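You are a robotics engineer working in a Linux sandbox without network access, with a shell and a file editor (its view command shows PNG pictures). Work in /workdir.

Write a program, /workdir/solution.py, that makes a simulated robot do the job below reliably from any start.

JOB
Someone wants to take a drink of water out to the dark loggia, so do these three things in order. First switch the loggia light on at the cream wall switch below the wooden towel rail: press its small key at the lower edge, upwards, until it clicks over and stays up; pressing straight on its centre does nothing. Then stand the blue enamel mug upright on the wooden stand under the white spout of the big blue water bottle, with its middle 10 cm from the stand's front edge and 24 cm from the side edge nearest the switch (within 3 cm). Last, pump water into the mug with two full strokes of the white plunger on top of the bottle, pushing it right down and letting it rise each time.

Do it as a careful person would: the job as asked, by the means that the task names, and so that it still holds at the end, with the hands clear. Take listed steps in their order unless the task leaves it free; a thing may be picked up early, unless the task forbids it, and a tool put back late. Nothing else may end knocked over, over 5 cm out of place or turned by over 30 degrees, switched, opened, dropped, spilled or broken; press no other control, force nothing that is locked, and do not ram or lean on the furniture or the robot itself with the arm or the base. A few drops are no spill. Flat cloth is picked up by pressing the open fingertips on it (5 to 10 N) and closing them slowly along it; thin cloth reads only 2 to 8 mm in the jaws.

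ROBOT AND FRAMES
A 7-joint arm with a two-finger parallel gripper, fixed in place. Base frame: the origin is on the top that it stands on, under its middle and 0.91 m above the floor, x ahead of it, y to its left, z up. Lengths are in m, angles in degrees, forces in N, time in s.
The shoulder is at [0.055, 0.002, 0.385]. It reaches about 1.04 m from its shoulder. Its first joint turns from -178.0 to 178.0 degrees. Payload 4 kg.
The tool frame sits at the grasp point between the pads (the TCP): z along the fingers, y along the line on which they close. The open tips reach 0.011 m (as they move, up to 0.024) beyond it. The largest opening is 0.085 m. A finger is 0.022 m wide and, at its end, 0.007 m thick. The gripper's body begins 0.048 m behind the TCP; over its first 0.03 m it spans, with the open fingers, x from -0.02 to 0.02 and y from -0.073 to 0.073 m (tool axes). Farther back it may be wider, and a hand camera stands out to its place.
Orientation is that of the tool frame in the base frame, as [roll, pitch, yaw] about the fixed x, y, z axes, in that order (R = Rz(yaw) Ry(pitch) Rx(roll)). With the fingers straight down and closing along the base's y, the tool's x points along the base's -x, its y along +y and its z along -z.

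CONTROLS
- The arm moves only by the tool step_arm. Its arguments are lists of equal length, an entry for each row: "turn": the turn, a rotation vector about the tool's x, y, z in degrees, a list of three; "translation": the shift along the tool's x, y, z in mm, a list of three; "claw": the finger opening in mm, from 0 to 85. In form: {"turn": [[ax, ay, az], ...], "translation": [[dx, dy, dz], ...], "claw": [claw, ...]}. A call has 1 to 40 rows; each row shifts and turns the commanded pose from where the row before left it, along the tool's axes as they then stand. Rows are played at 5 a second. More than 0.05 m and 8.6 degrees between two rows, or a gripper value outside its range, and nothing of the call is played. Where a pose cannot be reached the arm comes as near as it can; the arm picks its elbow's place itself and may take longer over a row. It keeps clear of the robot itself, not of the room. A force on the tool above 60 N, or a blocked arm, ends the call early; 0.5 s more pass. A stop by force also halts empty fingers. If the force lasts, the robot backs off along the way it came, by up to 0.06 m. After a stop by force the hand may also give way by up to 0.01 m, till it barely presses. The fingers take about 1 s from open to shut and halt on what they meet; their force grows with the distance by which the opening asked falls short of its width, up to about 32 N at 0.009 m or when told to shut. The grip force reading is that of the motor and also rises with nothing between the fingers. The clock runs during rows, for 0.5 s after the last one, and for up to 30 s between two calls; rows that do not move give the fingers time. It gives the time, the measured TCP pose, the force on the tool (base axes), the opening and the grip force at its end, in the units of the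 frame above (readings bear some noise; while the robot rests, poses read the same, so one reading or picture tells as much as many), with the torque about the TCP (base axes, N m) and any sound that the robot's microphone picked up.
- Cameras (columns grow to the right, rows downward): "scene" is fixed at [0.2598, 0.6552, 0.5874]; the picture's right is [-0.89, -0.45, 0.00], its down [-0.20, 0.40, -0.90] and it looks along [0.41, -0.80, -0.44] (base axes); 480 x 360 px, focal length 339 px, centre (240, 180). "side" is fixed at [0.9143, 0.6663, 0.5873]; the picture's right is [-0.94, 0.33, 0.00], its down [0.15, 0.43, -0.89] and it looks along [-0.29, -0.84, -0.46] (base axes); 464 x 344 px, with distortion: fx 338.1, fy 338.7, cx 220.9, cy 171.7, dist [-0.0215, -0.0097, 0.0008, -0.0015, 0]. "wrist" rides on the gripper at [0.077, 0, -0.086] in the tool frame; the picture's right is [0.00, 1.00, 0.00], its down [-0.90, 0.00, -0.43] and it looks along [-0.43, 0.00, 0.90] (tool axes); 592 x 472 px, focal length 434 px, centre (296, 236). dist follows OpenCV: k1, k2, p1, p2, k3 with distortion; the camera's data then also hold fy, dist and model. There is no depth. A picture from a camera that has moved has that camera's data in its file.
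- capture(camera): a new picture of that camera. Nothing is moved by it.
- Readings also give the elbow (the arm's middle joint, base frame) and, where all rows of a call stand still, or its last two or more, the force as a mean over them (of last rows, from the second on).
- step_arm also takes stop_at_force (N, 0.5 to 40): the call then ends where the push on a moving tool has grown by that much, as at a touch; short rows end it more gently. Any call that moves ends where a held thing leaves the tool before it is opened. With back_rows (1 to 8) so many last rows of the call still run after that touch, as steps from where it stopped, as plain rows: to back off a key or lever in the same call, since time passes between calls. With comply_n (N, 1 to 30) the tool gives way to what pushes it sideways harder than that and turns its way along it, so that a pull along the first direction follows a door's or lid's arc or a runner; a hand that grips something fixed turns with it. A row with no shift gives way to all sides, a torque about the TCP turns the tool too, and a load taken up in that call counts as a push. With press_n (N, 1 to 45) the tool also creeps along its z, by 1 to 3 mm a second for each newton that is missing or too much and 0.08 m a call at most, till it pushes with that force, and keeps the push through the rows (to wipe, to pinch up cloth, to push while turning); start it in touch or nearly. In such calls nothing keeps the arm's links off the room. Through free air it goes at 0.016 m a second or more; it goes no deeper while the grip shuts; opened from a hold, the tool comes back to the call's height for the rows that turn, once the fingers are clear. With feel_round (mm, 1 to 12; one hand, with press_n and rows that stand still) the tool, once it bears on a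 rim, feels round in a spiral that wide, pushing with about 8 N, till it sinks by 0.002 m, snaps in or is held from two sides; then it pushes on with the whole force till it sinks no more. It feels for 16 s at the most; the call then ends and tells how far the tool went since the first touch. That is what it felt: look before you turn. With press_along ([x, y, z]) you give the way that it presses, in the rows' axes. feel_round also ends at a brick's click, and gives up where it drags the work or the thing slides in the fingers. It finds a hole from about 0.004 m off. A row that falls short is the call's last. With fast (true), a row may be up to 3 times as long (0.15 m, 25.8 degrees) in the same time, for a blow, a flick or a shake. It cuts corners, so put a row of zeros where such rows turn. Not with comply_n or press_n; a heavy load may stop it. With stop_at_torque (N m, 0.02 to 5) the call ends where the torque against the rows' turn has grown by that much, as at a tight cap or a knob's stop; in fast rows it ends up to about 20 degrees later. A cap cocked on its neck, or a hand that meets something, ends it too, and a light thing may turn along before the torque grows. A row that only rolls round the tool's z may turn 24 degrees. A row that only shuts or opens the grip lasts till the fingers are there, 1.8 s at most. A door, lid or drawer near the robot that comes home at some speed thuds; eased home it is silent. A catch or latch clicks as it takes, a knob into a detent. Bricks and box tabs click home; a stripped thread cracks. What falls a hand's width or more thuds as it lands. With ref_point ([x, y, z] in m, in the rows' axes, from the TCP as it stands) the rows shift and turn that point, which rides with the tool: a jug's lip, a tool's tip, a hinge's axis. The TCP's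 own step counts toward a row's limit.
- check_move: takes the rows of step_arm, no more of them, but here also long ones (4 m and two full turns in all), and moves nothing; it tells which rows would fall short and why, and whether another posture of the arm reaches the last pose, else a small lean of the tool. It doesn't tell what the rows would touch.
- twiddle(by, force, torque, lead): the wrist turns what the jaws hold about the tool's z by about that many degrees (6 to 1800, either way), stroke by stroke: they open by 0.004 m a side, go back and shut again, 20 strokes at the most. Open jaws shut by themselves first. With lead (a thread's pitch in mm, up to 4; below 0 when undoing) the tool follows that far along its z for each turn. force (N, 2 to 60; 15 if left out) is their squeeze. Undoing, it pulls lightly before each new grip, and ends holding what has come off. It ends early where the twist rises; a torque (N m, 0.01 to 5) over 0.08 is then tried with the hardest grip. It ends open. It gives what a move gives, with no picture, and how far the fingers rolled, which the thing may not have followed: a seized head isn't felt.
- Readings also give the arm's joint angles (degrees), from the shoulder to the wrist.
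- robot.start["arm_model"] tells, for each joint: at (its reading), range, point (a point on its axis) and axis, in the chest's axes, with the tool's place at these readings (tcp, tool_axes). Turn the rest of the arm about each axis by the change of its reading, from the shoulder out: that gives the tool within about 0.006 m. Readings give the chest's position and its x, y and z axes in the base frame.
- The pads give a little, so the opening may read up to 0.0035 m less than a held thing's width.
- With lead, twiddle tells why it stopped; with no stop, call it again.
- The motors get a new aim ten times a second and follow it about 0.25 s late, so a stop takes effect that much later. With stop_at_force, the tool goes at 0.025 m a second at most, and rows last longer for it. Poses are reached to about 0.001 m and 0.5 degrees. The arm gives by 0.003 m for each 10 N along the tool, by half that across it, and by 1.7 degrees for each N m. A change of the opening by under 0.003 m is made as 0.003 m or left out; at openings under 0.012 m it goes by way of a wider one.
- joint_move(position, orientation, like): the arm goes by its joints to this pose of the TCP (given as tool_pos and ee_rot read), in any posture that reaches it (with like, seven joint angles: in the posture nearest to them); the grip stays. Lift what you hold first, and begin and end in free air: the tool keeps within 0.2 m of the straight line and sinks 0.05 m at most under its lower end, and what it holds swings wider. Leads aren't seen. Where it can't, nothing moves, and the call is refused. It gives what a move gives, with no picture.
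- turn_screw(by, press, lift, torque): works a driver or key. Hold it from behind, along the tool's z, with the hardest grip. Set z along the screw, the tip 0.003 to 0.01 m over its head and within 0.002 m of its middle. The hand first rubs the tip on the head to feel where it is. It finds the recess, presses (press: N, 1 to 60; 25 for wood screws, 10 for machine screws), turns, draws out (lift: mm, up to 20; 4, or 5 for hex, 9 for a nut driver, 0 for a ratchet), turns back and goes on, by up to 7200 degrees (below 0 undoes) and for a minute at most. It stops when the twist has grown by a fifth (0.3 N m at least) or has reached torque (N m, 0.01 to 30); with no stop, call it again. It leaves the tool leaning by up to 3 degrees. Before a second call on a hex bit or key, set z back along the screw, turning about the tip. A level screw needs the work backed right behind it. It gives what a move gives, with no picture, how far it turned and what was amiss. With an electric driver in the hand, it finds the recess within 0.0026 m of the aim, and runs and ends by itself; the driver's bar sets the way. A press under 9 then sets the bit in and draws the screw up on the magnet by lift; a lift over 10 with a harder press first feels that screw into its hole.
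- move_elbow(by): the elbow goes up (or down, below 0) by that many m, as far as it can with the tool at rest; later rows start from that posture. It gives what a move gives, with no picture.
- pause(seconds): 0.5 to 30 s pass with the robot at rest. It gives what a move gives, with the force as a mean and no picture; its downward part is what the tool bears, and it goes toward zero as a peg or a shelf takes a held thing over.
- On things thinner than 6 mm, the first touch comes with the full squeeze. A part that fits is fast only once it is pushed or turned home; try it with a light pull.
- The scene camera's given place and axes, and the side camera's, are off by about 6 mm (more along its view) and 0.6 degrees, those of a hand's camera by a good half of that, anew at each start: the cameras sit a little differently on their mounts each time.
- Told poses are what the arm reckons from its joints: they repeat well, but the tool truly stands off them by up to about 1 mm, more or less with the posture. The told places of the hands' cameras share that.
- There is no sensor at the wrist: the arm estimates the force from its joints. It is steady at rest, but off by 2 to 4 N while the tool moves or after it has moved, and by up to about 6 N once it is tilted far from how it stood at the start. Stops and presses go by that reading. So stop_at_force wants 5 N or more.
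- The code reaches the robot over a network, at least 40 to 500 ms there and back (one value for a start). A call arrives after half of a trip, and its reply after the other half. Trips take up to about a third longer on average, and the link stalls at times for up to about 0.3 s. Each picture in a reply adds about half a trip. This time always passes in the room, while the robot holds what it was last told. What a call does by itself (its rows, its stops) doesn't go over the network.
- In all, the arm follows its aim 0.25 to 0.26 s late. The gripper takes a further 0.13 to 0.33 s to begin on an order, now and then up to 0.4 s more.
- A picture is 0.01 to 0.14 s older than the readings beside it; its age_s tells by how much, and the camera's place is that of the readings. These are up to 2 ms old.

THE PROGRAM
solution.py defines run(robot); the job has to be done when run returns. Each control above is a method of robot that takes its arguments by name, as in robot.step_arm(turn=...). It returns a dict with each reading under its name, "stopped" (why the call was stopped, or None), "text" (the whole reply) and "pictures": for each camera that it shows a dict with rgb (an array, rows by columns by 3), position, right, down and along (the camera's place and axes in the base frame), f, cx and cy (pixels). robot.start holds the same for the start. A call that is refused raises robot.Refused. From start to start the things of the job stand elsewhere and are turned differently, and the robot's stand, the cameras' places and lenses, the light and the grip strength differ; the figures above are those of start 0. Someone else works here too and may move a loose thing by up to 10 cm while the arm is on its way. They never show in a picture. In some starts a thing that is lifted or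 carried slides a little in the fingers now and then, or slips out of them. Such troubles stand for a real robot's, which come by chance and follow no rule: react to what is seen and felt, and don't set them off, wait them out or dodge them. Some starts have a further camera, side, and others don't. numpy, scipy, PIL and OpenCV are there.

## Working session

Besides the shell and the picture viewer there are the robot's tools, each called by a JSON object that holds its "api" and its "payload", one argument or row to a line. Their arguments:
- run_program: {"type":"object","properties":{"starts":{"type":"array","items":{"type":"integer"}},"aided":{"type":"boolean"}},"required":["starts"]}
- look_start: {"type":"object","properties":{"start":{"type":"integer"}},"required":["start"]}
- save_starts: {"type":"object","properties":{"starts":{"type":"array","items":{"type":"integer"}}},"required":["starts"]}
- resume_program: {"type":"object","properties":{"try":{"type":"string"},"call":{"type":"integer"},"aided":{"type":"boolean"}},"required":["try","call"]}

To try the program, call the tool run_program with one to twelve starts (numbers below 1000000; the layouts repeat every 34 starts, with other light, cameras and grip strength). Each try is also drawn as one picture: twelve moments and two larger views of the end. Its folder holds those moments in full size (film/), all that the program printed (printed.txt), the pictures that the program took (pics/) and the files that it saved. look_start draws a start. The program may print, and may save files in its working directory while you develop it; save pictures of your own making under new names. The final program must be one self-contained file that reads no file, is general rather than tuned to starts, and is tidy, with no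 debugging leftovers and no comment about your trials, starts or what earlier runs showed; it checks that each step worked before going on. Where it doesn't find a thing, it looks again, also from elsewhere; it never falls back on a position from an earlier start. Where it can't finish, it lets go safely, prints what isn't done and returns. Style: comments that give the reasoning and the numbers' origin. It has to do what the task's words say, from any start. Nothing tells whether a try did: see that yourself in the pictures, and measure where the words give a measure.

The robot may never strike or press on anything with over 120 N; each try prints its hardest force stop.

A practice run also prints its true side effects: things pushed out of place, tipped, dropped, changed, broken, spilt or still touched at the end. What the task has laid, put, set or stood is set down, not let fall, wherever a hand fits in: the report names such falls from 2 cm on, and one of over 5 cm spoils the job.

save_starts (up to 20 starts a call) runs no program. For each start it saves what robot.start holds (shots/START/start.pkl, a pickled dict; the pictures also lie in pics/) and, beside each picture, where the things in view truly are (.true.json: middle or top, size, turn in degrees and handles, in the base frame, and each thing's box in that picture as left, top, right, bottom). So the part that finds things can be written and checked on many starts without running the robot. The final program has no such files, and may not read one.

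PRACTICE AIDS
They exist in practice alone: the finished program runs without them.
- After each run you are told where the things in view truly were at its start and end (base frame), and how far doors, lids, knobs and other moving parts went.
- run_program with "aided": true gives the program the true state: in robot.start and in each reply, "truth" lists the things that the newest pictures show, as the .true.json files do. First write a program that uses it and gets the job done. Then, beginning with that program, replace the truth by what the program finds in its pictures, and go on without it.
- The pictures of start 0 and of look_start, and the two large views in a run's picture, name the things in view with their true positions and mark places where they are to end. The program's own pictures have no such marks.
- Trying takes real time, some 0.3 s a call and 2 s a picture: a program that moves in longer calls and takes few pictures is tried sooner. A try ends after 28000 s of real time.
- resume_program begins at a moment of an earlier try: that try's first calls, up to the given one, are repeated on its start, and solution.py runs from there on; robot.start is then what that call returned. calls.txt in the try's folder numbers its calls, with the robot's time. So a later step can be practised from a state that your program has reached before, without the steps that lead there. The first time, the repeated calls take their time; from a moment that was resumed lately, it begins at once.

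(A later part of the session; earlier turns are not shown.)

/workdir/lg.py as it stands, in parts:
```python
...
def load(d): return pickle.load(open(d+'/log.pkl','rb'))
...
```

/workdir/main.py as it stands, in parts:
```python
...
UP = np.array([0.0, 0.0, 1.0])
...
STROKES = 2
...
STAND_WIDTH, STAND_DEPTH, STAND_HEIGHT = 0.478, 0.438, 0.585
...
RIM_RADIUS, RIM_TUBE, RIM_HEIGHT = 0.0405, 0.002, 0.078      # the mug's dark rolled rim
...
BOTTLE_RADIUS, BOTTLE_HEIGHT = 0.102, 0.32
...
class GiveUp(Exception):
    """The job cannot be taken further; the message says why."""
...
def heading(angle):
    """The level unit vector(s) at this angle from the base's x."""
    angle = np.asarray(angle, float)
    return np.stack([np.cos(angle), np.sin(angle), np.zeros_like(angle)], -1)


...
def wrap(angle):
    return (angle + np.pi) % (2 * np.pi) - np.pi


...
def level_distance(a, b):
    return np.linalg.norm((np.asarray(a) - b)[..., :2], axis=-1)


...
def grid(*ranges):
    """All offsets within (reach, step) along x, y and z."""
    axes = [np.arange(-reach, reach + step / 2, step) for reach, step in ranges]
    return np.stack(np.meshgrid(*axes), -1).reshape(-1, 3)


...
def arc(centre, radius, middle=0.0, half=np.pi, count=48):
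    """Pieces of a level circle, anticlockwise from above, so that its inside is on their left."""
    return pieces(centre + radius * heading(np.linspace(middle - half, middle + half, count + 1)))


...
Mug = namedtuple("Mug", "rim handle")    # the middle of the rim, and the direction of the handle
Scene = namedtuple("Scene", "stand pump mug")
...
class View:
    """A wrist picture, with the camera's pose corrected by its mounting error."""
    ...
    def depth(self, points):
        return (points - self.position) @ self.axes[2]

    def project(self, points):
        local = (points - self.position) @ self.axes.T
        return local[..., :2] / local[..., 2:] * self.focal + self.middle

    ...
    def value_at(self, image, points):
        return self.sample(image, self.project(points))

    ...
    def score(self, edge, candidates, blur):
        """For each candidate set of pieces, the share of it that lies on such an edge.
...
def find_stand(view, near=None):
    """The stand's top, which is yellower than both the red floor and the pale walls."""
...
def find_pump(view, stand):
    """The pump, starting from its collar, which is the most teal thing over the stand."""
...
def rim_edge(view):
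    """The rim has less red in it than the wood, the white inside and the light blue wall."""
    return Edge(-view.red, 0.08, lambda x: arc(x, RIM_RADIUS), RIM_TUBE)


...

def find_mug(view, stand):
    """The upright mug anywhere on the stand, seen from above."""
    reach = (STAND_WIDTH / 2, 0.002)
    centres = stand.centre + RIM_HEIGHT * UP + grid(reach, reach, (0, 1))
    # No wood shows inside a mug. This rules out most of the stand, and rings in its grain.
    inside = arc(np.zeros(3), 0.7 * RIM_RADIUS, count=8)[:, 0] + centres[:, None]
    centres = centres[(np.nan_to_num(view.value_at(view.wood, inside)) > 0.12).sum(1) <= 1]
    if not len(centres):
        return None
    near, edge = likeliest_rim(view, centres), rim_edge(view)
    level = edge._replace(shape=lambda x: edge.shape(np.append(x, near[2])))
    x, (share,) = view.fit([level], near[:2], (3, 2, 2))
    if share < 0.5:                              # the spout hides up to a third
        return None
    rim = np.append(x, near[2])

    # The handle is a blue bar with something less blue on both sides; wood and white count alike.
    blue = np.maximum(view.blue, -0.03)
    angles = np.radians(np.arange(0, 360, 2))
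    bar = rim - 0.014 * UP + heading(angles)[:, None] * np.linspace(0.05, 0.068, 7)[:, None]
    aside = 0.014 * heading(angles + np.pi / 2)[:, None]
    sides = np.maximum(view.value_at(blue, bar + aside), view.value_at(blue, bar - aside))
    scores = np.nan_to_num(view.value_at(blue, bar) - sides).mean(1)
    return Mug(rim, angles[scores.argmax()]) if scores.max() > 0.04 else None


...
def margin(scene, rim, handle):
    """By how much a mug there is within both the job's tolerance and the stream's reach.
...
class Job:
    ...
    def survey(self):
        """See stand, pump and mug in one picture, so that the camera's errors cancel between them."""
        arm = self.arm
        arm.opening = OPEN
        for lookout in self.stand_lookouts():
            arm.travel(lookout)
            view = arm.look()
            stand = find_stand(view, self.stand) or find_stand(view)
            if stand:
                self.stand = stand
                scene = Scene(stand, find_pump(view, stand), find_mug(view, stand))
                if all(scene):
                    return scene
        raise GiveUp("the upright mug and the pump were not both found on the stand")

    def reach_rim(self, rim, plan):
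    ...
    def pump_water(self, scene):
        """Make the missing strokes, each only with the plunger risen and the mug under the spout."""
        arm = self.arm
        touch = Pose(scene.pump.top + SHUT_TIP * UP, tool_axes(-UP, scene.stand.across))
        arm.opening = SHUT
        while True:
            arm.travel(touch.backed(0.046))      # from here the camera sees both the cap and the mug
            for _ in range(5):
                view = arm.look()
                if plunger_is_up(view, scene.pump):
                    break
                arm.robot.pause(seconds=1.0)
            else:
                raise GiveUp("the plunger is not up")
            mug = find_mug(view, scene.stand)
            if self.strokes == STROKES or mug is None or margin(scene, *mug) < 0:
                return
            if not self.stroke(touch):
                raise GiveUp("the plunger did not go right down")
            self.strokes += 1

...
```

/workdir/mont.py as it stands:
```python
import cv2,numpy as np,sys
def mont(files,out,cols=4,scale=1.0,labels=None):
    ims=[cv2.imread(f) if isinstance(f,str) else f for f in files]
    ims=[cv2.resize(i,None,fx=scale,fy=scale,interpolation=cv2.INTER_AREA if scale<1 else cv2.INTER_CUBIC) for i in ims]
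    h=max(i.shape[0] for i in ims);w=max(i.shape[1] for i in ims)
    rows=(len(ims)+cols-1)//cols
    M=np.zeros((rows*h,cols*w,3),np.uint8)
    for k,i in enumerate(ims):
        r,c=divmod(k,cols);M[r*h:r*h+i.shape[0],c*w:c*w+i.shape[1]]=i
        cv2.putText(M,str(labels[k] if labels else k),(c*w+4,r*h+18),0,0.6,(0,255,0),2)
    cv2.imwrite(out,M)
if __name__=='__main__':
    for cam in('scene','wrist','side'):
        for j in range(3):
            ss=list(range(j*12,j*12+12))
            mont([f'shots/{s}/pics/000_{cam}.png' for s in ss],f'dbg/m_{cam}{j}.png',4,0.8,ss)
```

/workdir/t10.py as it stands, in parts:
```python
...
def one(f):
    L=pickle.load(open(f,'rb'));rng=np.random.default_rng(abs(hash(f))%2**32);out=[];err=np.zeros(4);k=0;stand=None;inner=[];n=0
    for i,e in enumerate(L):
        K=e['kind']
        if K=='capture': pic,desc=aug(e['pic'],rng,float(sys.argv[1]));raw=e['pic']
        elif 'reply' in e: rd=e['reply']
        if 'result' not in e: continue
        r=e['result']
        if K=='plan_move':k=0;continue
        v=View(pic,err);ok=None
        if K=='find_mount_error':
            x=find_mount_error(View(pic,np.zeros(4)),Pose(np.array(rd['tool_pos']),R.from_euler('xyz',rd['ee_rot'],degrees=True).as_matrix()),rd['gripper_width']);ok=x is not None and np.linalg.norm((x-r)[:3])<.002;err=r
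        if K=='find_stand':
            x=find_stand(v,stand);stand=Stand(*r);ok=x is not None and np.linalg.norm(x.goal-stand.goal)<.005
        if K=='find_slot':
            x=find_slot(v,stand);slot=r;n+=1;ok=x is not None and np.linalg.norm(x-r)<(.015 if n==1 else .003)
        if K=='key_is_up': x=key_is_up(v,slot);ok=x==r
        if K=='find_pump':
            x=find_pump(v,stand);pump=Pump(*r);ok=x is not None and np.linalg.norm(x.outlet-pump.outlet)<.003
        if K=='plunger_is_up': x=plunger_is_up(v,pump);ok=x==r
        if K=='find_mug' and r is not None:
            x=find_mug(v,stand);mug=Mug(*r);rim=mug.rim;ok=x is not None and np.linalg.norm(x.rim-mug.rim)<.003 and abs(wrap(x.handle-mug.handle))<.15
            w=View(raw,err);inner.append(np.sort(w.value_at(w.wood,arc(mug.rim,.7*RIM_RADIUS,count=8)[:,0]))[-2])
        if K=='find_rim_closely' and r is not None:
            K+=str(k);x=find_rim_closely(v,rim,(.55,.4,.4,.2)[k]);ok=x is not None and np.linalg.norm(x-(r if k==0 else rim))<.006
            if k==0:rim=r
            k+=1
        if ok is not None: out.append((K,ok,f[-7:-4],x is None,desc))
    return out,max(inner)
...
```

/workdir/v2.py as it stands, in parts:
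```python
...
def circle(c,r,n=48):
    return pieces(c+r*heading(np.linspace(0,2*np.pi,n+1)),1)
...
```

View /workdir/runs/016_start2347/film.png

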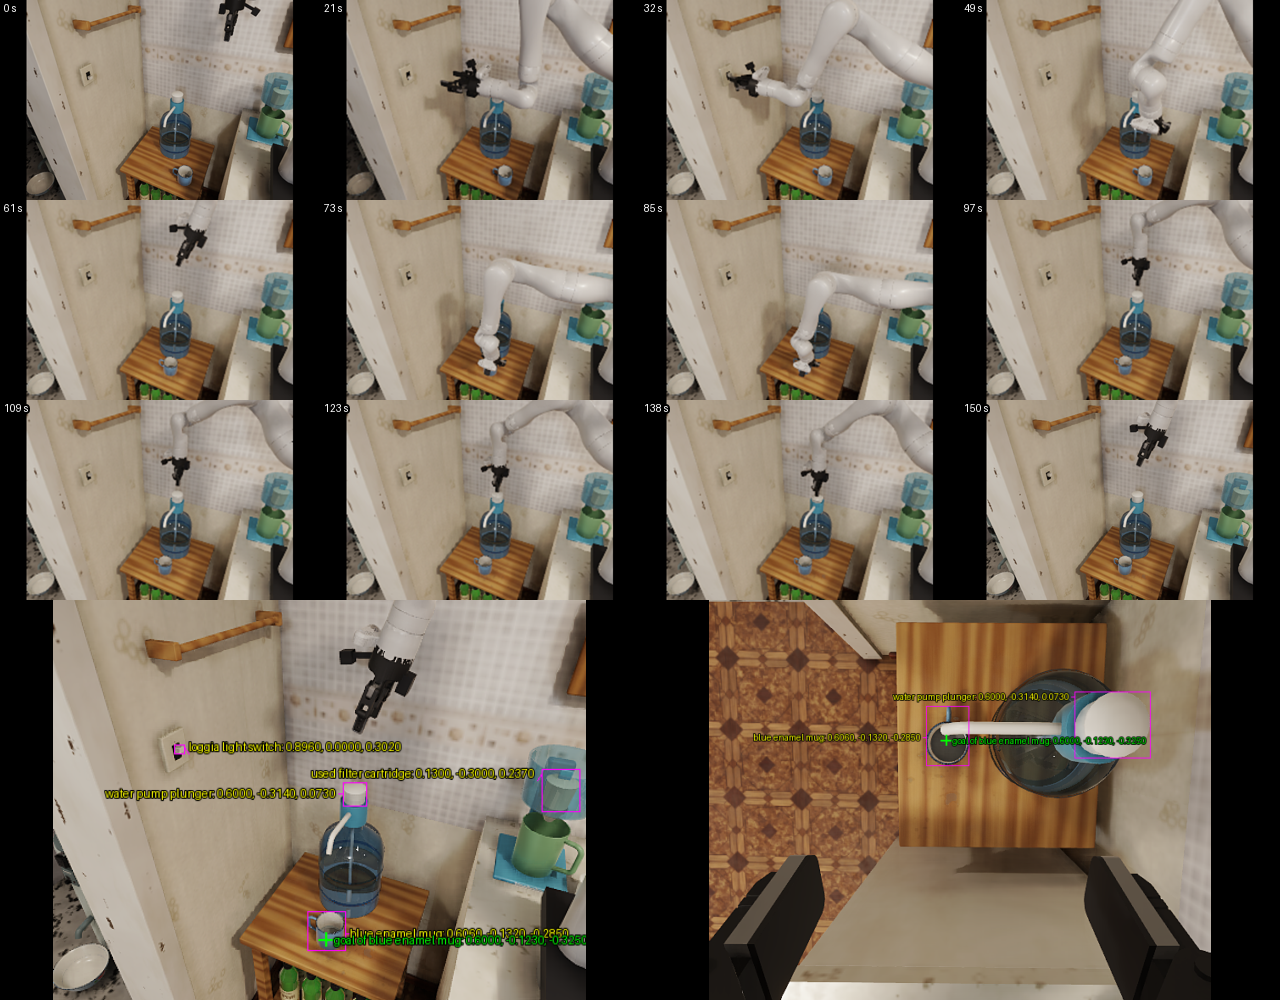

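```bash
cd /workdir && cat > replay.py <<'E'
import json,glob,sys,numpy as np,cv2
import main as M
from main import *
np.set_printoptions(precision=3,suppress=True,linewidth=200)
log=[];_f=M.View.fit
def fit(self,*a):
    r=_f(self,*a);log.append(np.round(np.array(r[1])*100));return r
M.View.fit=fit
def pics(d):
    for f in sorted(glob.glob(d+'/pics/*_wrist.json'))[1:]:
        p=json.load(open(f));p['rgb']=cv2.imread(f[:-5]+'.png')[...,::-1];yield f[-14:-11],p
def go(d):
    stand=None;scene=None;err=np.zeros(4);k=0
    for n,p in pics(d):
        pos=np.array(p['position']);al=np.array(p['along'])
        if abs(al[2])<.7:
            if k<2:
                c=np.array([p['right'],p['down'],p['along']]).T;T=np.array([[0,1,0],[-.9,0,-.43],[-.43,0,.9]]).T
                T/=np.linalg.norm(T,axis=0);R=c@T.T
            k+=1;continue
        v=View(p,err)
        if stand is None: stand=find_stand(v);continue
        if pos[2]>.4:
            stand=find_stand(v,stand) or find_stand(v);pu=find_pump(v,stand);a=log[-1];m=find_mug(v,stand)
            print(n,'survey',a,log[-1],m and (m.rim,round(np.degrees(m.handle))),m and pu and round(margin(Scene(stand,pu,m),*m),4))
            if pu and m: scene=Scene(stand,pu,m)
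        elif pos[2]>.2:
            m=find_mug(v,stand);print(n,'  pump',log[-1],m and (m.rim,round(np.degrees(m.handle))),m and round(margin(scene,*m),4))
if __name__=='__main__':
    for d in sys.argv[1:]: print(d);go(d)
E
python3 replay.py runs/016_start2347 runs/016_start1001 runs/016_start23981; python3 -c "
from mont import mont
d='runs/016_start2347/pics/%03d_wrist.png';n=[37,39,62,65,70,75];e='runs/016_start1001/pics/%03d_wrist.png';m=[60,63,68]
mont([d%i for i in n]+[e%i for i in m],'dbg/back.png',3,.8,n+m)"
```

```text
runs/016_start2347
025 survey [100. 100.  62. 100.] [90.] (array([ 0.462, -0.11 , -0.245]), 0) -0.1153
037 survey [100. 100.  56. 100.] [98.] None None
039 survey [100. 100.  56.  90.] [100.] (array([ 0.56 , -0.136, -0.245]), 6) -0.0161
062 survey [ 94. 100.  56. 100.] [83.] (array([ 0.592, -0.129, -0.246]), 358) 0.014
065   pump [98.] (array([ 0.594, -0.129, -0.246]), 2) 0.0147
067 survey [100. 100.  50. 100.] [85.] (array([ 0.591, -0.129, -0.244]), 358) 0.0142
070   pump [100.] None None
072 survey [100. 100.  62. 100.] [85.] (array([ 0.591, -0.129, -0.245]), 358) 0.0138
075   pump [100.] (array([ 0.594, -0.13 , -0.245]), 2) 0.0141
089   pump [100.] (array([ 0.594, -0.129, -0.245]), 2) 0.0142
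091 survey [100. 100.  56. 100.] [85.] (array([ 0.592, -0.129, -0.244]), 358) 0.0144
094   pump [98.] (array([ 0.594, -0.13 , -0.244]), 2) 0.0138
108   pump [100.] (array([ 0.594, -0.13 , -0.244]), 2) 0.0137
110 survey [100. 100.  56. 100.] [88.] (array([ 0.592, -0.129, -0.245]), 358) 0.0139
runs/016_start1001
025 survey [100. 100.  50. 100.] [96.] (array([ 0.509, -0.091, -0.242]), 358) -0.1146
037 survey [100. 100.  62. 100.] [96.] (array([ 0.505, -0.173, -0.242]), 0) -0.1285
060 survey [100. 100.  62. 100.] [77.] (array([ 0.641, -0.116, -0.242]), 0) 0.0183
063   pump [88.] (array([ 0.643, -0.116, -0.242]), 0) 0.0165
065 survey [100. 100.  50. 100.] [73.] (array([ 0.64 , -0.116, -0.242]), 0) 0.0184
068   pump [92.] (array([ 0.643, -0.116, -0.242]), 0) 0.0167
082   pump [94.] (array([ 0.642, -0.116, -0.242]), 0) 0.0169
096   pump [92.] None None
099 survey [100. 100.  56. 100.] [73.] (array([ 0.641, -0.116, -0.241]), 0) 0.0183
runs/016_start23981
025 survey [100. 100.  62. 100.] [90.] (array([ 0.48 , -0.102, -0.248]), 0) -0.1155
036 survey [ 94. 100.  44. 100.] [100.] (array([ 0.555, -0.148, -0.248]), 0) -0.0419
060 survey [100. 100.  38. 100.] [73.] (array([ 0.603, -0.132, -0.249]), 68) 0.0089
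062   pump [92.] (array([ 0.604, -0.131, -0.249]), 68) 0.0099
076   pump [94.] (array([ 0.604, -0.131, -0.249]), 68) 0.0097
088   pump [94.] (array([ 0.604, -0.131, -0.249]), 68) 0.0098
090 survey [100. 100.  31. 100.] [73.] (array([ 0.602, -0.131, -0.249]), 68) 0.0081
```

View /workdir/dbg/back.png

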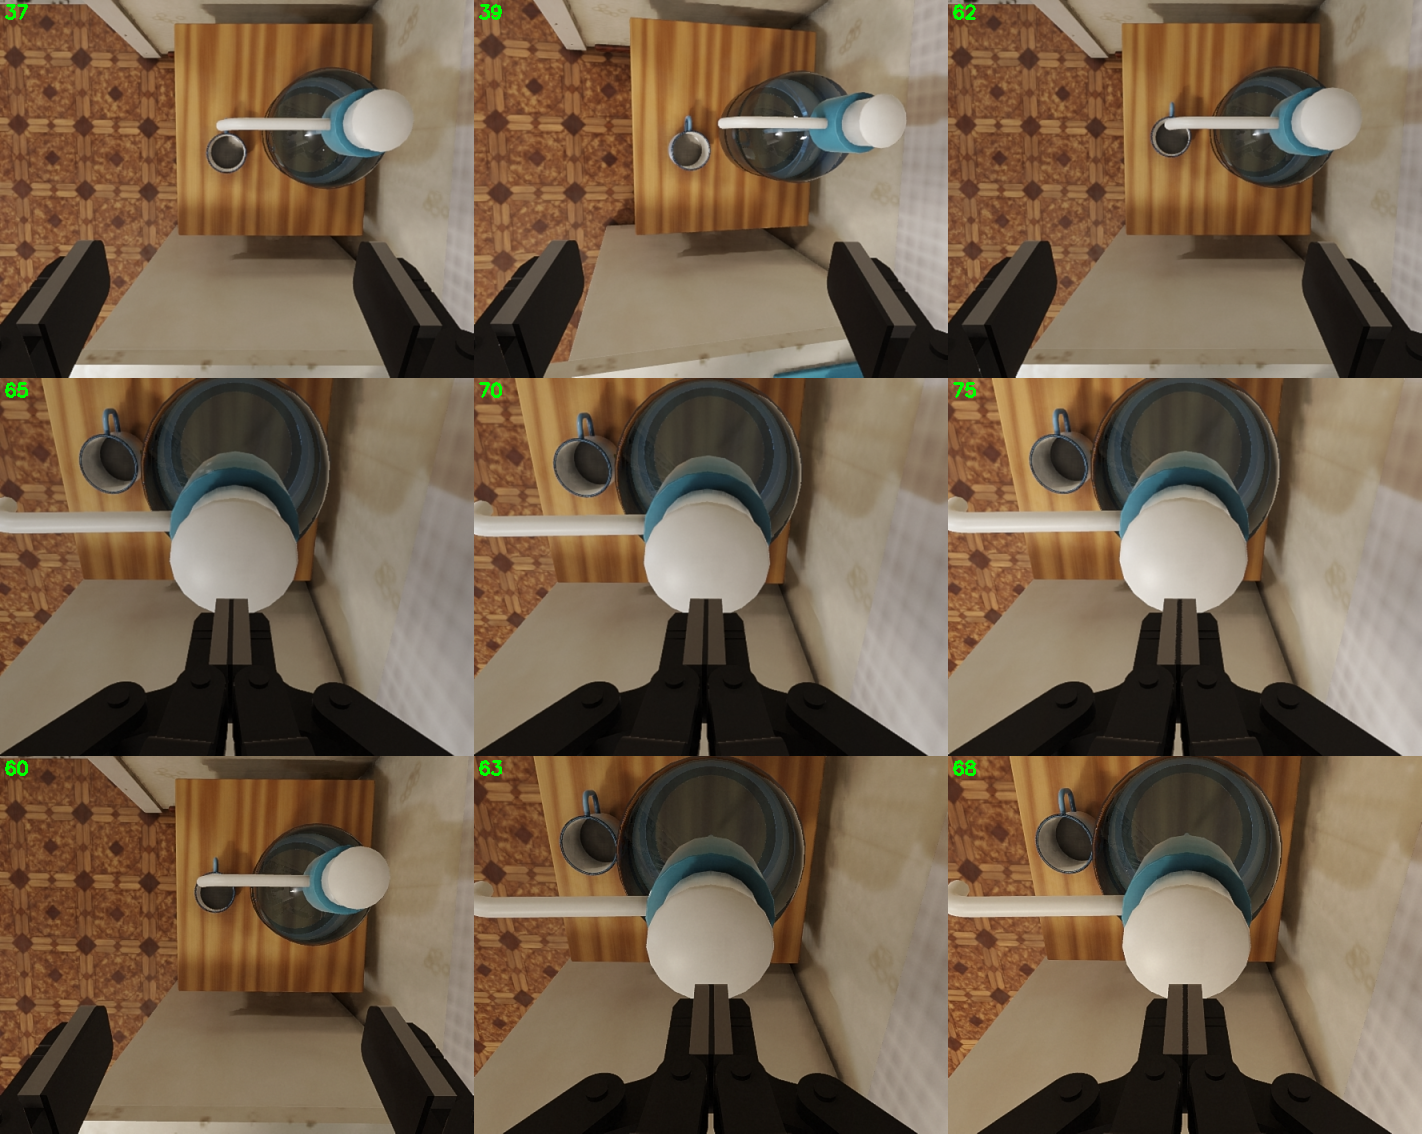

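```bash
cd /workdir && python3 - <<'E'
s=open('main.py').read()
def rep(a,b):
    global s
    assert s.count(a)==1,(s.count(a),a)
    s=s.replace(a,b)
rep('''def find_mug(view, stand):
    """The upright mug anywhere on the stand, seen from above."""
''','''def find_rim(view, stand):
    """The middle of the upright mug's rim, anywhere on the stand, seen from above."""
''')
rep('''    if share < 0.5:                              # the spout hides up to a third
        return None
    rim = np.append(x, near[2])

    # The handle''','''    return np.append(x, near[2]) if share >= 0.5 else None       # the spout hides up to a third


def find_mug(view, stand):
    """The mug's rim and the direction of its handle, from nearly plumb above."""
    rim = find_rim(view, stand)
    if rim is None:
        return None
    # The handle''')
rep('''            mug = find_mug(view, scene.stand)
            if self.strokes == STROKES or mug is None or margin(scene, *mug) < 0:
                return
''','''            rim = find_rim(view, scene.stand)
            if self.strokes == STROKES or rim is None or margin(scene, rim, scene.mug.handle) < 0:
                return
''')
open('main.py','w').write(s)
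E
cat > t16.py <<'E'
import glob,sys,pickle,numpy as np
from replay import *
from multiprocessing import Pool
def hs(view,rim):
    blue = np.maximum(view.blue, -0.03);angles = np.radians(np.arange(0, 360, 2))
    bar = rim - 0.014 * UP + heading(angles)[:, None] * np.linspace(0.05, 0.068, 7)[:, None]
    aside = 0.014 * heading(angles + np.pi / 2)[:, None]
    sides = np.maximum(view.value_at(blue, bar + aside), view.value_at(blue, bar - aside))
    sc=np.nan_to_num(view.value_at(blue, bar) - sides).mean(1);far=np.abs(wrap(angles-angles[sc.argmax()]))>.5
    return sc.max(),sc[far].max()
def one(d):
    stand=None;out=[]
    for n,p in pics(d):
        pos=np.array(p['position'])
        if abs(p['along'][2])<.7: continue
        v=View(p,np.zeros(4))
        if stand is None: stand=find_stand(v);continue
        if pos[2]>.4:
            stand=find_stand(v,stand) or find_stand(v);pu=find_pump(v,stand);a=log[-1];r=find_rim(v,stand);sh=log[-1][0]
            out.append((d[9:],n,'survey',sh,*(hs(v,r) if r is not None else (-1,-1)),a[:3].mean(),a[3]));last=r
        elif pos[2]>.2:
            r=find_rim(v,stand);out.append((d[9:],n,'pump',log[-1][0],np.linalg.norm(r-last) if r is not None else 1))
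    return out
if __name__=='__main__':
    O=sum(Pool(2).map(one,sorted(sum([glob.glob(a) for a in sys.argv[1:]],[]))),[])
    S=[o for o in O if o[2]=='survey'];P=[o for o in O if o[2]=='pump']
    print(len(S),'surveys; lowest handle',[(o[0],o[1],round(o[4],3),round(o[5],3)) for o in sorted(S,key=lambda o:o[4])[:8]])
    print('median handle',np.median([o[4] for o in S]),'highest runner-up',np.sort([o[5] for o in S])[-4:],'lowest rim share',np.sort([o[3] for o in S])[:6],'pump',np.sort([o[6] for o in S])[:3],np.sort([o[7] for o in S])[:3])
    print(len(P),'pump views; lowest share',np.sort([o[3] for o in P])[:5],'largest offset to survey',np.sort([o[4] for o in P])[-5:])
E
python3 t16.py 'runs/010_*' 'runs/011_*' 'runs/013_*' 'runs/015_*' 'runs/016_*'
```

```text
multiprocessing.pool.RemoteTraceback: 
"""
Traceback (most recent call last):
  File "/workdir/t16.py", line 22, in one
    r=find_rim(v,stand);out.append((d[9:],n,'pump',log[-1][0],np.linalg.norm(r-last) if r is not None else 1))
                                                                             ~^~~~~
TypeError: unsupported operand type(s) for -: 'float' and 'NoneType'
"""

The above exception was the direct cause of the following exception:

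Traceback (most recent call last):
  File "/workdir/t16.py", line 25, in <module>
    O=sum(Pool(2).map(one,sorted(sum([glob.glob(a) for a in sys.argv[1:]],[]))),[])
          ~~~~~~~~~~~^^^^^^^^^^^^^^^^^^^^^^^^^^^^^^^^^^^^^^^^^^^^^^^^^^^^^^^^^^
TypeError: unsupported operand type(s) for -: 'float' and 'NoneType'
```

```bash
cd /workdir && sed -i 's/;last=r$/;last=r if r is not None else np.zeros(3)/' t16.py && sed -i "s/^    print(len(P)/    print('no rim',[o[:4] for o in S if o[4]<0],[o for o in P if o[4]>.008])\n    print(len(P)/" t16.py && python3 t16.py 'runs/010_*' 'runs/011_*' 'runs/013_*' 'runs/015_*' 'runs/016_*'
```

```text
174 surveys; lowest handle [('start147', '045', -1, -1), ('start2347', '037', np.float32(0.0), np.float32(0.0)), ('start198', '048', np.float32(0.075), np.float32(0.0)), ('start23981', '090', np.float32(0.081), np.float32(0.002)), ('start5203', '078', np.float32(0.084), np.float32(0.003)), ('start3719', '075', np.float32(0.084), np.float32(0.003)), ('start3719', '048', np.float32(0.085), np.float32(0.003)), ('start198', '097', np.float32(0.085), np.float32(0.0))]
median handle 0.11199438571929932 highest runner-up [0.008 0.008 0.008 0.009] lowest rim share [33. 58. 60. 60. 60. 60.] pump [66.667 71.    73.   ] [75. 80. 85.]
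no rim [('start147', '045', 'survey', np.float64(33.0))] [('start147', '048', 'pump', np.float64(96.0), np.float64(0.676270315011838)), ('start147', '060', 'pump', np.float64(94.0), np.float64(0.6761539232425232)), ('start147', '072', 'pump', np.float64(96.0), np.float64(0.6763501109410416))]
154 pump views; lowest share [85. 85. 85. 85. 88.] largest offset to survey [0.004 0.005 0.676 0.676 0.676]
```

```bash
cd /workdir && python3 - <<'E'
from replay import *
import pickle
L=pickle.load(open('logs/010_start147.pkl','rb'))
print([(e['kind'][5:],e['result'],e['shares']) for e in L if e['kind'] in('find_mug',)][:2])
err=[e['result'] for e in L if e['kind']=='find_mount_error'][-1];print(err)
P=dict(pics('runs/010_start147'));p=P['045']
for er in (np.zeros(4),err):
    v=View(p,er);st=find_stand(v)
    reach=(STAND_WIDTH/2,.002);c=st.centre+RIM_HEIGHT*UP+grid(reach,reach,(0,1))
    ins=arc(np.zeros(3),.7*RIM_RADIUS,count=8)[:,0]+c[:,None];ok=(np.nan_to_num(v.value_at(v.wood,ins))>.12).sum(1)<=1
    c=c[ok];blur=.001*v.focal/v.depth(c.mean(0));sc=v.score(rim_edge(v)._replace(contrast=.25),arc(np.zeros(3),RIM_RADIUS)+c[:,None,None],blur)
    o=np.argsort(-sc)[:6];print(st.centre,[(c[i][:2].round(3).tolist(),round(float(sc[i]),3)) for i in o],find_rim(v,st),log[-1])
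    I=cv2.resize(np.ascontiguousarray(p['rgb'][...,::-1]),None,fx=3,fy=3,interpolation=cv2.INTER_CUBIC)
    for q in v.project(arc(c[o[0]],RIM_RADIUS)[:,0]): cv2.circle(I,tuple(((q+.5)*3).astype(int).tolist()),1,(0,255,0),-1)
    if not er.any(): cv2.imwrite('dbg/r147.png',I[150:900,600:1600])
E
```

```text
[('mug', (array([ 0.487, -0.104, -0.245]), np.float64(0.0)), [[88]]), ('mug', (array([ 0.611, -0.13 , -0.246]), np.float64(1.7802358370342162)), [[67]])]
[-0.005  0.003  0.001  0.005]
[ 0.603 -0.248 -0.323] [([0.61, -0.251], 0.378), ([0.61, -0.253], 0.353), ([0.614, -0.135], 0.351), ([0.616, -0.135], 0.35), ([0.614, -0.137], 0.343), ([0.608, -0.253], 0.327)] None [33.]
[ 0.6   -0.242 -0.324] [([0.611, -0.129], 0.396), ([0.607, -0.245], 0.38), ([0.607, -0.247], 0.352), ([0.605, -0.247], 0.327), ([0.611, -0.131], 0.326), ([0.605, -0.245], 0.326)] [ 0.611 -0.13  -0.246] [67.]
```

View /workdir/dbg/r147.png

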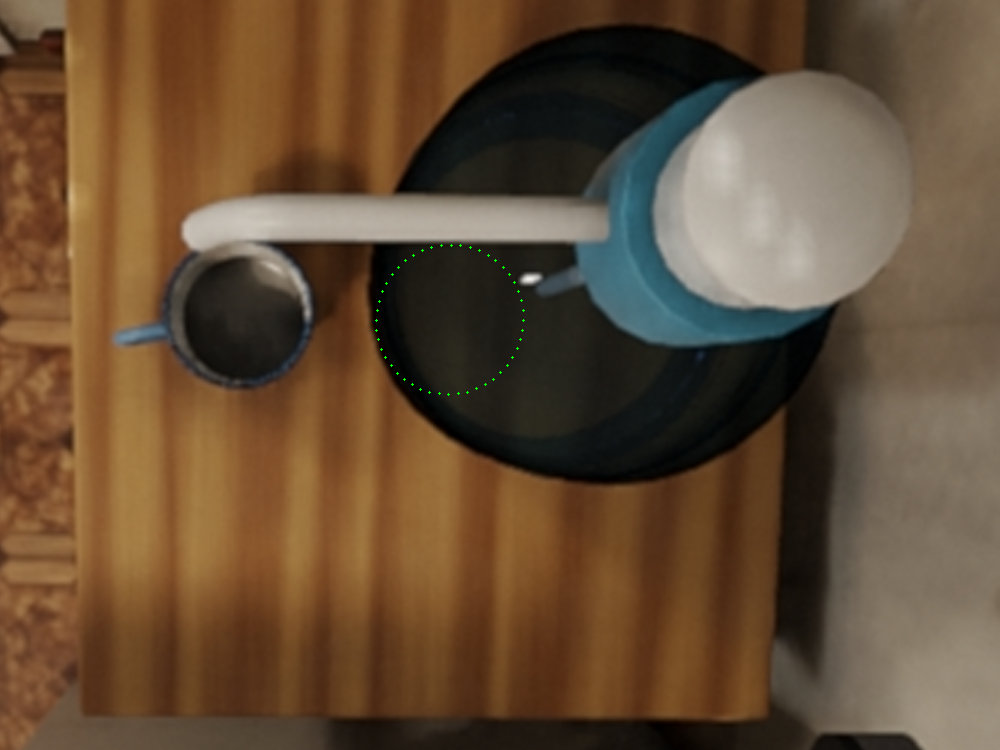

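```bash
cd /workdir && python3 - <<'E'
s=open('main.py').read()
def rep(a,b):
    global s
    assert s.count(a)==1,(s.count(a),a)
    s=s.replace(a,b)
rep('def find_rim(view, stand):','def find_rim(view, stand, pump):')
rep('''    # No wood shows inside a mug.''','''    # The dark bottle shows rings too, but no mug stands in it; 0.015 allows for the errors of seeing.
    centres = centres[level_distance(centres, pump.top) > BOTTLE_RADIUS + RIM_RADIUS - 0.015]
    # No wood shows inside a mug.''')
rep('def find_mug(view, stand):','def find_mug(view, stand, pump):')
rep('    rim = find_rim(view, stand)\n','    rim = find_rim(view, stand, pump)\n')
rep('rim = find_rim(view, scene.stand)','rim = find_rim(view, scene.stand, scene.pump)')
rep('''            stand = find_stand(view, self.stand) or find_stand(view)
            if stand:
                self.stand = stand
                scene = Scene(stand, find_pump(view, stand), find_mug(view, stand))
                if all(scene):
                    return scene
        raise GiveUp("the upright mug and the pump were not both found on the stand")
''','''            stand = find_stand(view, self.stand) or find_stand(view)
            pump = stand and find_pump(view, stand)
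            mug = pump and find_mug(view, stand, pump)
            if mug:
                self.stand = stand
                return Scene(stand, pump, mug)
        raise GiveUp("the stand, the pump and the upright mug were not all found")
''')
open('main.py','w').write(s)
E
sed -i 's/find_rim(v,stand)/find_rim(v,stand,pu)/g' t16.py; sed -i 's/find_mug(v,stand)/find_mug(v,stand,pu)/g' replay.py
python3 t16.py 'runs/010_*' 'runs/011_*' 'runs/013_*' 'runs/015_*' 'runs/016_*'
python3 - <<'E'
s=open('/workdir/t10.py').read()
s=s.replace("x=find_mug(v,stand);mug=Mug(*r)","x=find_mug(v,stand,pump) if v.position[2]>.4 else (lambda q:q if q is None else Mug(q,r[1]))(find_rim(v,stand,pump));mug=Mug(*r)").replace("<.006","<.01")
open('/workdir/t10.py','w').write(s)
E
python3 t10.py 1 'logs/01*' | tail -25
```

```text
174 surveys; lowest handle [('start2347', '037', np.float32(0.0), np.float32(0.0)), ('start198', '048', np.float32(0.075), np.float32(0.0)), ('start23981', '090', np.float32(0.081), np.float32(0.002)), ('start5203', '078', np.float32(0.084), np.float32(0.003)), ('start3719', '075', np.float32(0.084), np.float32(0.003)), ('start3719', '048', np.float32(0.085), np.float32(0.003)), ('start198', '097', np.float32(0.085), np.float32(0.0)), ('start144', '047', np.float32(0.085), np.float32(0.001))]
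median handle 0.11216082 highest runner-up [0.008 0.008 0.008 0.009] lowest rim share [58. 60. 60. 60. 60. 60.] pump [66.667 71.    73.   ] [75. 80. 85.]
no rim [] []
154 pump views; lowest share [85. 85. 85. 85. 88.] largest offset to survey [0.004 0.004 0.004 0.004 0.005]
inner wood [0.058 0.063 0.064 0.064 0.065 0.066 0.066 0.072]
find_mug 144 True ([0.68, 0.58, 0.58], 0.4)
find_mug 150 True ([0.69, 0.76, 0.74], 0.9)
find_mug 189 True ([0.72, 0.69, 0.62], 0.7)
{'find_stand': 168, 'find_mount_error': 76, 'find_slot': 76, 'key_is_up': 76, 'find_pump': 130, 'find_mug': 241, 'find_rim_closely0': 54, 'find_rim_closely1': 50, 'find_rim_closely2': 49, 'find_rim_closely3': 44, 'plunger_is_up': 114}
```

```bash
cd /workdir && python3 -W error -c "import main" && awk 'length>108' main.py; cp main.py solution.py && md5sum solution.py
```

```text
186632a4b7140c2d09b2aafa5d722e9d  solution.py
```

{"api": "run_program", "payload": {
  "starts": [3401,6805,13607,20409,34011,68015,102017,204020,340022,510025,680028,850031]
}}

```text
start 3401: the program ran to its end; ended at 116 s after 62 calls; force stops 0; side effects: none; picture: runs/017_start3401/film.png
truly, at the start (base frame, m): loggia light switch middle [0.896, 0.0, 0.288], slid to -0.0 (shut 0.0, open 0.014); blue enamel mug middle [0.477, -0.114, -0.285], turned 0.0 degrees; water pump cup spot top [0.6, -0.123, -0.325], turned 0.0 degrees; water pump plunger middle [0.6, -0.314, 0.073], slid to -0.0 (shut 0.0, open 0.03)
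truly, at the end (base frame, m): loggia light switch middle [0.896, 0.0, 0.302], slid to 0.014 (shut 0.0, open 0.014); blue enamel mug middle [0.608, -0.13, -0.285], turned 0.0 degrees; water pump cup spot top [0.6, -0.123, -0.325], turned 0.0 degrees; water pump plunger middle [0.6, -0.314, 0.073], slid to -0.0 (shut 0.0, open 0.03)
truly, parts that move: loggia light switch slides from 0 (shut) to 14 (open) mm: -0 at the start, -0 to 14 on the way, 14 at the end; water pump plunger slides from 0 (shut) to 30 (open) mm: -0 at the start, -0 to 30 on the way, -0 at the end
Done: the light is on, and the mug stands under the spout with two strokes of water.

start 6805: the program ran to its end; ended at 110 s after 62 calls; force stops 0; side effects: none; picture: runs/017_start6805/film.png
truly, at the start (base frame, m): loggia light switch middle [0.946, 0.05, 0.288], slid to -0.0 (shut 0.0, open 0.014); blue enamel mug middle [0.557, -0.05, -0.285], turned 0.0 degrees; water pump cup spot top [0.65, -0.073, -0.325], turned 0.0 degrees; water pump plunger middle [0.68, -0.25, 0.073], slid to -0.0 (shut 0.0, open 0.03)
truly, at the end (base frame, m): loggia light switch middle [0.946, 0.05, 0.302], slid to 0.014 (shut 0.0, open 0.014); blue enamel mug middle [0.665, -0.064, -0.285], turned 88.0 degrees; water pump cup spot top [0.65, -0.073, -0.325], turned 0.0 degrees; water pump plunger middle [0.68, -0.25, 0.073], slid to -0.0 (shut 0.0, open 0.03); used filter cartridge middle [0.18, -0.25, 0.237], turned -180.0 degrees
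truly, parts that move: loggia light switch slides from 0 (shut) to 14 (open) mm: -0 at the start, -0 to 14 on the way, 14 at the end; water pump plunger slides from 0 (shut) to 30 (open) mm: -0 at the start, -0 to 30 on the way, -0 at the end
Done: the light is on, and the mug stands under the spout with two strokes of water.

start 13607: the program ran to its end; ended at 109 s after 60 calls; force stops 0; side effects: none; picture: runs/017_start13607/film.png
truly, at the start (base frame, m): loggia light switch middle [0.897, 0.0, 0.288], slid to -0.0 (shut 0.0, open 0.014); blue enamel mug middle [0.49, -0.1, -0.285], turned 0.0 degrees; water pump cup spot top [0.6, -0.123, -0.325], turned 0.0 degrees; water pump plunger middle [0.613, -0.3, 0.073], slid to -0.0 (shut 0.0, open 0.03); used filter cartridge middle [0.13, -0.3, 0.237], turned -180.0 degrees; painted bread board middle [0.085, -0.456, 0.554], turned 141.0 degrees
truly, at the end (base frame, m): loggia light switch middle [0.897, 0.0, 0.302], slid to 0.014 (shut 0.0, open 0.014); blue enamel mug middle [0.609, -0.117, -0.285], turned 60.0 degrees; water pump cup spot top [0.6, -0.123, -0.325], turned 0.0 degrees; water pump plunger middle [0.613, -0.3, 0.073], slid to -0.0 (shut 0.0, open 0.03); used filter cartridge middle [0.13, -0.3, 0.237], turned -180.0 degrees
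truly, parts that move: loggia light switch slides from 0 (shut) to 14 (open) mm: -0 at the start, -0 to 14 on the way, 14 at the end; water pump plunger slides from 0 (shut) to 30 (open) mm: -0 at the start, -0 to 30 on the way, -0 at the end
Done: the light is on, and the mug stands under the spout with two strokes of water.

start 20409: the program ran to its end; ended at 111 s after 66 calls; force stops 0; side effects: none; picture: runs/017_start20409/film.png
truly, at the start (base frame, m): loggia light switch middle [0.896, 0.0, 0.288], slid to -0.0 (shut 0.0, open 0.014); blue enamel mug middle [0.477, -0.081, -0.285], turned 0.0 degrees; water pump cup spot top [0.6, -0.123, -0.325], turned 0.0 degrees; water pump plunger middle [0.6, -0.281, 0.073], slid to -0.0 (shut 0.0, open 0.03)
truly, at the end (base frame, m): loggia light switch middle [0.896, 0.0, 0.302], slid to 0.014 (shut 0.0, open 0.014); blue enamel mug middle [0.607, -0.114, -0.285], turned -12.0 degrees; water pump cup spot top [0.6, -0.123, -0.325], turned 0.0 degrees; water pump plunger middle [0.6, -0.281, 0.073], slid to -0.0 (shut 0.0, open 0.03); used filter cartridge middle [0.13, -0.3, 0.237], turned -180.0 degrees
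truly, parts that move: loggia light switch slides from 0 (shut) to 14 (open) mm: -0 at the start, -0 to 14 on the way, 14 at the end; water pump plunger slides from 0 (shut) to 30 (open) mm: -0 at the start, -0 to 30 on the way, -0 at the end
Done: the light is on, and the mug stands under the spout with two strokes of water.

start 34011: the program ran to its end; ended at 124 s after 69 calls; force stops 0; side effects: none; picture: runs/017_start34011/film.png
truly, at the start (base frame, m): loggia light switch middle [0.897, 0.0, 0.288], slid to -0.0 (shut 0.0, open 0.014); blue enamel mug middle [0.503, -0.1, -0.285], turned 0.0 degrees; water pump cup spot top [0.6, -0.123, -0.325], turned 0.0 degrees; water pump plunger middle [0.626, -0.3, 0.073], slid to -0.0 (shut 0.0, open 0.03); used filter cartridge middle [0.13, -0.3, 0.237], turned -180.0 degrees; painted bread board middle [0.085, -0.456, 0.554], turned 141.0 degrees
truly, at the end (base frame, m): loggia light switch middle [0.897, 0.0, 0.302], slid to 0.014 (shut 0.0, open 0.014); blue enamel mug middle [0.606, -0.11, -0.285], turned 113.0 degrees; water pump cup spot top [0.6, -0.123, -0.325], turned 0.0 degrees; water pump plunger middle [0.626, -0.3, 0.073], slid to -0.0 (shut 0.0, open 0.03); used filter cartridge middle [0.13, -0.3, 0.237], turned -180.0 degrees
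truly, parts that move: loggia light switch slides from 0 (shut) to 14 (open) mm: -0 at the start, -0 to 14 on the way, 14 at the end; water pump plunger slides from 0 (shut) to 30 (open) mm: -0 at the start, -0 to 30 on the way, -0 at the end
Done: the light is on, and the mug stands under the spout with two strokes of water.

start 68015: the program ran to its end; ended at 127 s after 59 calls; force stops 0; side effects: none; picture: runs/017_start68015/film.png
truly, at the start (base frame, m): loggia light switch middle [0.946, 0.0, 0.288], slid to -0.0 (shut 0.0, open 0.014); blue enamel mug middle [0.527, -0.088, -0.285], turned 0.0 degrees; water pump cup spot top [0.65, -0.123, -0.325], turned 0.0 degrees; water pump plunger middle [0.65, -0.288, 0.073], slid to -0.0 (shut 0.0, open 0.03)
truly, at the end (base frame, m): loggia light switch middle [0.946, 0.0, 0.302], slid to 0.014 (shut 0.0, open 0.014); blue enamel mug middle [0.66, -0.118, -0.285], turned 0.0 degrees; water pump cup spot top [0.65, -0.123, -0.325], turned 0.0 degrees; water pump plunger middle [0.65, -0.288, 0.073], slid to -0.0 (shut 0.0, open 0.03); used filter cartridge middle [0.18, -0.3, 0.237], turned -180.0 degrees
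truly, parts that move: loggia light switch slides from 0 (shut) to 14 (open) mm: -0 at the start, -0 to 14 on the way, 14 at the end; water pump plunger slides from 0 (shut) to 30 (open) mm: -0 at the start, -0 to 30 on the way, -0 at the end
Done: the light is on, and the mug stands under the spout with two strokes of water.

start 102017: the program ran to its end; ended at 120 s after 67 calls; force stops 0; side effects: none; picture: runs/017_start102017/film.png
truly, at the start (base frame, m): loggia light switch middle [0.946, 0.0, 0.288], slid to -0.0 (shut 0.0, open 0.014); blue enamel mug middle [0.551, -0.1, -0.285], turned 0.0 degrees; water pump cup spot top [0.65, -0.123, -0.325], turned 0.0 degrees; water pump plunger middle [0.674, -0.3, 0.073], slid to -0.0 (shut 0.0, open 0.03); painted bread board middle [0.135, -0.456, 0.554], turned 141.0 degrees; used filter cartridge middle [0.18, -0.3, 0.237], turned -180.0 degrees; drip water filter middle [0.18, -0.316, 0.15], turned -180.0 degrees; green jug middle [0.161, -0.289, 0.075], turned 150.0 degrees
truly, at the end (base frame, m): loggia light switch middle [0.946, 0.0, 0.302], slid to 0.014 (shut 0.0, open 0.014); blue enamel mug middle [0.661, -0.113, -0.285], turned 84.0 degrees; water pump cup spot top [0.65, -0.123, -0.325], turned 0.0 degrees; water pump plunger middle [0.674, -0.3, 0.073], slid to -0.0 (shut 0.0, open 0.03)
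truly, parts that move: loggia light switch slides from 0 (shut) to 14 (open) mm: -0 at the start, -0 to 14 on the way, 14 at the end; water pump plunger slides from 0 (shut) to 30 (open) mm: -0 at the start, -0 to 30 on the way, -0 at the end
Done: the light is on, and the mug stands under the spout with two strokes of water.

start 204020: the program ran to its end; ended at 132 s after 69 calls; force stops 0; side effects: none; picture: runs/017_start204020/film.png
truly, at the start (base frame, m): loggia light switch middle [0.896, 0.0, 0.288], slid to -0.0 (shut 0.0, open 0.014); blue enamel mug middle [0.501, -0.1, -0.285], turned 0.0 degrees; water pump cup spot top [0.6, -0.123, -0.325], turned 0.0 degrees; water pump plunger middle [0.624, -0.3, 0.073], slid to -0.0 (shut 0.0, open 0.03); used filter cartridge middle [0.13, -0.3, 0.237], turned -180.0 degrees
truly, at the end (base frame, m): loggia light switch middle [0.896, 0.0, 0.302], slid to 0.014 (shut 0.0, open 0.014); blue enamel mug middle [0.611, -0.114, -0.285], turned 71.0 degrees; water pump cup spot top [0.6, -0.123, -0.325], turned 0.0 degrees; water pump plunger middle [0.624, -0.3, 0.073], slid to -0.0 (shut 0.0, open 0.03); used filter cartridge middle [0.13, -0.3, 0.237], turned -180.0 degrees
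truly, parts that move: loggia light switch slides from 0 (shut) to 14 (open) mm: -0 at the start, -0 to 14 on the way, 14 at the end; water pump plunger slides from 0 (shut) to 30 (open) mm: -0 at the start, -0 to 30 on the way, -0 at the end
Done: the light is on, and the mug stands under the spout with two strokes of water.

start 340022: the program ran to its end; ended at 106 s after 63 calls; force stops 0; side effects: none; picture: runs/017_start340022/film.png
truly, at the start (base frame, m): loggia light switch middle [0.896, 0.0, 0.288], slid to -0.0 (shut 0.0, open 0.014); blue enamel mug middle [0.509, -0.1, -0.285], turned 0.0 degrees; water pump cup spot top [0.6, -0.123, -0.325], turned 0.0 degrees; water pump plunger middle [0.632, -0.3, 0.073], slid to -0.0 (shut 0.0, open 0.03)
truly, at the end (base frame, m): loggia light switch middle [0.896, 0.0, 0.302], slid to 0.014 (shut 0.0, open 0.014); blue enamel mug middle [0.609, -0.108, -0.285], turned 111.0 degrees; water pump cup spot top [0.6, -0.123, -0.325], turned 0.0 degrees; water pump plunger middle [0.632, -0.3, 0.073], slid to -0.0 (shut 0.0, open 0.03); used filter cartridge middle [0.13, -0.3, 0.237], turned -180.0 degrees
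truly, parts that move: loggia light switch slides from 0 (shut) to 14 (open) mm: -0 at the start, -0 to 14 on the way, 14 at the end; water pump plunger slides from 0 (shut) to 30 (open) mm: -0 at the start, -0 to 30 on the way, -0 at the end
Done: the light is on, and the mug stands under the spout with two strokes of water.

start 510025: the program ran to its end; ended at 108 s after 62 calls; force stops 0; side effects: none; picture: runs/017_start510025/film.png
truly, at the start (base frame, m): loggia light switch middle [0.896, 0.05, 0.288], slid to -0.0 (shut 0.0, open 0.014); blue enamel mug middle [0.477, -0.035, -0.285], turned 0.0 degrees; water pump cup spot top [0.6, -0.073, -0.325], turned 0.0 degrees; water pump plunger middle [0.6, -0.235, 0.073], slid to -0.0 (shut 0.0, open 0.03); used filter cartridge middle [0.13, -0.25, 0.237], turned -180.0 degrees
truly, at the end (base frame, m): loggia light switch middle [0.896, 0.05, 0.302], slid to 0.014 (shut 0.0, open 0.014); blue enamel mug middle [0.607, -0.062, -0.285], turned 0.0 degrees; water pump cup spot top [0.6, -0.073, -0.325], turned 0.0 degrees; water pump plunger middle [0.6, -0.235, 0.073], slid to -0.0 (shut 0.0, open 0.03); used filter cartridge middle [0.13, -0.25, 0.237], turned -180.0 degrees
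truly, parts that move: loggia light switch slides from 0 (shut) to 14 (open) mm: -0 at the start, -0 to 14 on the way, 14 at the end; water pump plunger slides from 0 (shut) to 30 (open) mm: -0 at the start, -0 to 30 on the way, -0 at the end
Done: the light is on, and the mug stands under the spout with two strokes of water.

start 680028: the program ran to its end; ended at 105 s after 61 calls; force stops 0; side effects: none; picture: runs/017_start680028/film.png
truly, at the start (base frame, m): loggia light switch middle [0.896, 0.0, 0.288], slid to -0.0 (shut 0.0, open 0.014); blue enamel mug middle [0.509, -0.1, -0.285], turned 0.0 degrees; water pump cup spot top [0.6, -0.123, -0.325], turned 0.0 degrees; water pump plunger middle [0.632, -0.3, 0.073], slid to -0.0 (shut 0.0, open 0.03)
truly, at the end (base frame, m): loggia light switch middle [0.896, 0.0, 0.302], slid to 0.014 (shut 0.0, open 0.014); blue enamel mug middle [0.61, -0.11, -0.285], turned 115.0 degrees; water pump cup spot top [0.6, -0.123, -0.325], turned 0.0 degrees; water pump plunger middle [0.632, -0.3, 0.073], slid to -0.0 (shut 0.0, open 0.03)
truly, parts that move: loggia light switch slides from 0 (shut) to 14 (open) mm: -0 at the start, -0 to 14 on the way, 14 at the end; water pump plunger slides from 0 (shut) to 30 (open) mm: -0 at the start, -0 to 30 on the way, -0 at the end
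Done: the light is on, and the mug stands under the spout with two strokes of water.

start 850031: the program ran to its end; ended at 134 s after 71 calls; force stops 0; side effects: none; picture: runs/017_start850031/film.png
truly, at the start (base frame, m): loggia light switch middle [0.897, 0.05, 0.288], slid to -0.0 (shut 0.0, open 0.014); blue enamel mug middle [0.477, -0.035, -0.285], turned 0.0 degrees; water pump cup spot top [0.6, -0.073, -0.325], turned 0.0 degrees; water pump plunger middle [0.6, -0.235, 0.073], slid to -0.0 (shut 0.0, open 0.03)
truly, at the end (base frame, m): loggia light switch middle [0.897, 0.05, 0.302], slid to 0.014 (shut 0.0, open 0.014); blue enamel mug middle [0.608, -0.064, -0.285], turned 0.0 degrees; water pump cup spot top [0.6, -0.073, -0.325], turned 0.0 degrees; water pump plunger middle [0.6, -0.235, 0.073], slid to -0.0 (shut 0.0, open 0.03); used filter cartridge middle [0.13, -0.25, 0.237], turned -180.0 degrees
truly, parts that move: loggia light switch slides from 0 (shut) to 14 (open) mm: -0 at the start, -0 to 14 on the way, 14 at the end; water pump plunger slides from 0 (shut) to 30 (open) mm: -0 at the start, -0 to 30 on the way, -0 at the end
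Done: the light is on, and the mug stands under the spout with two strokes of water.
```

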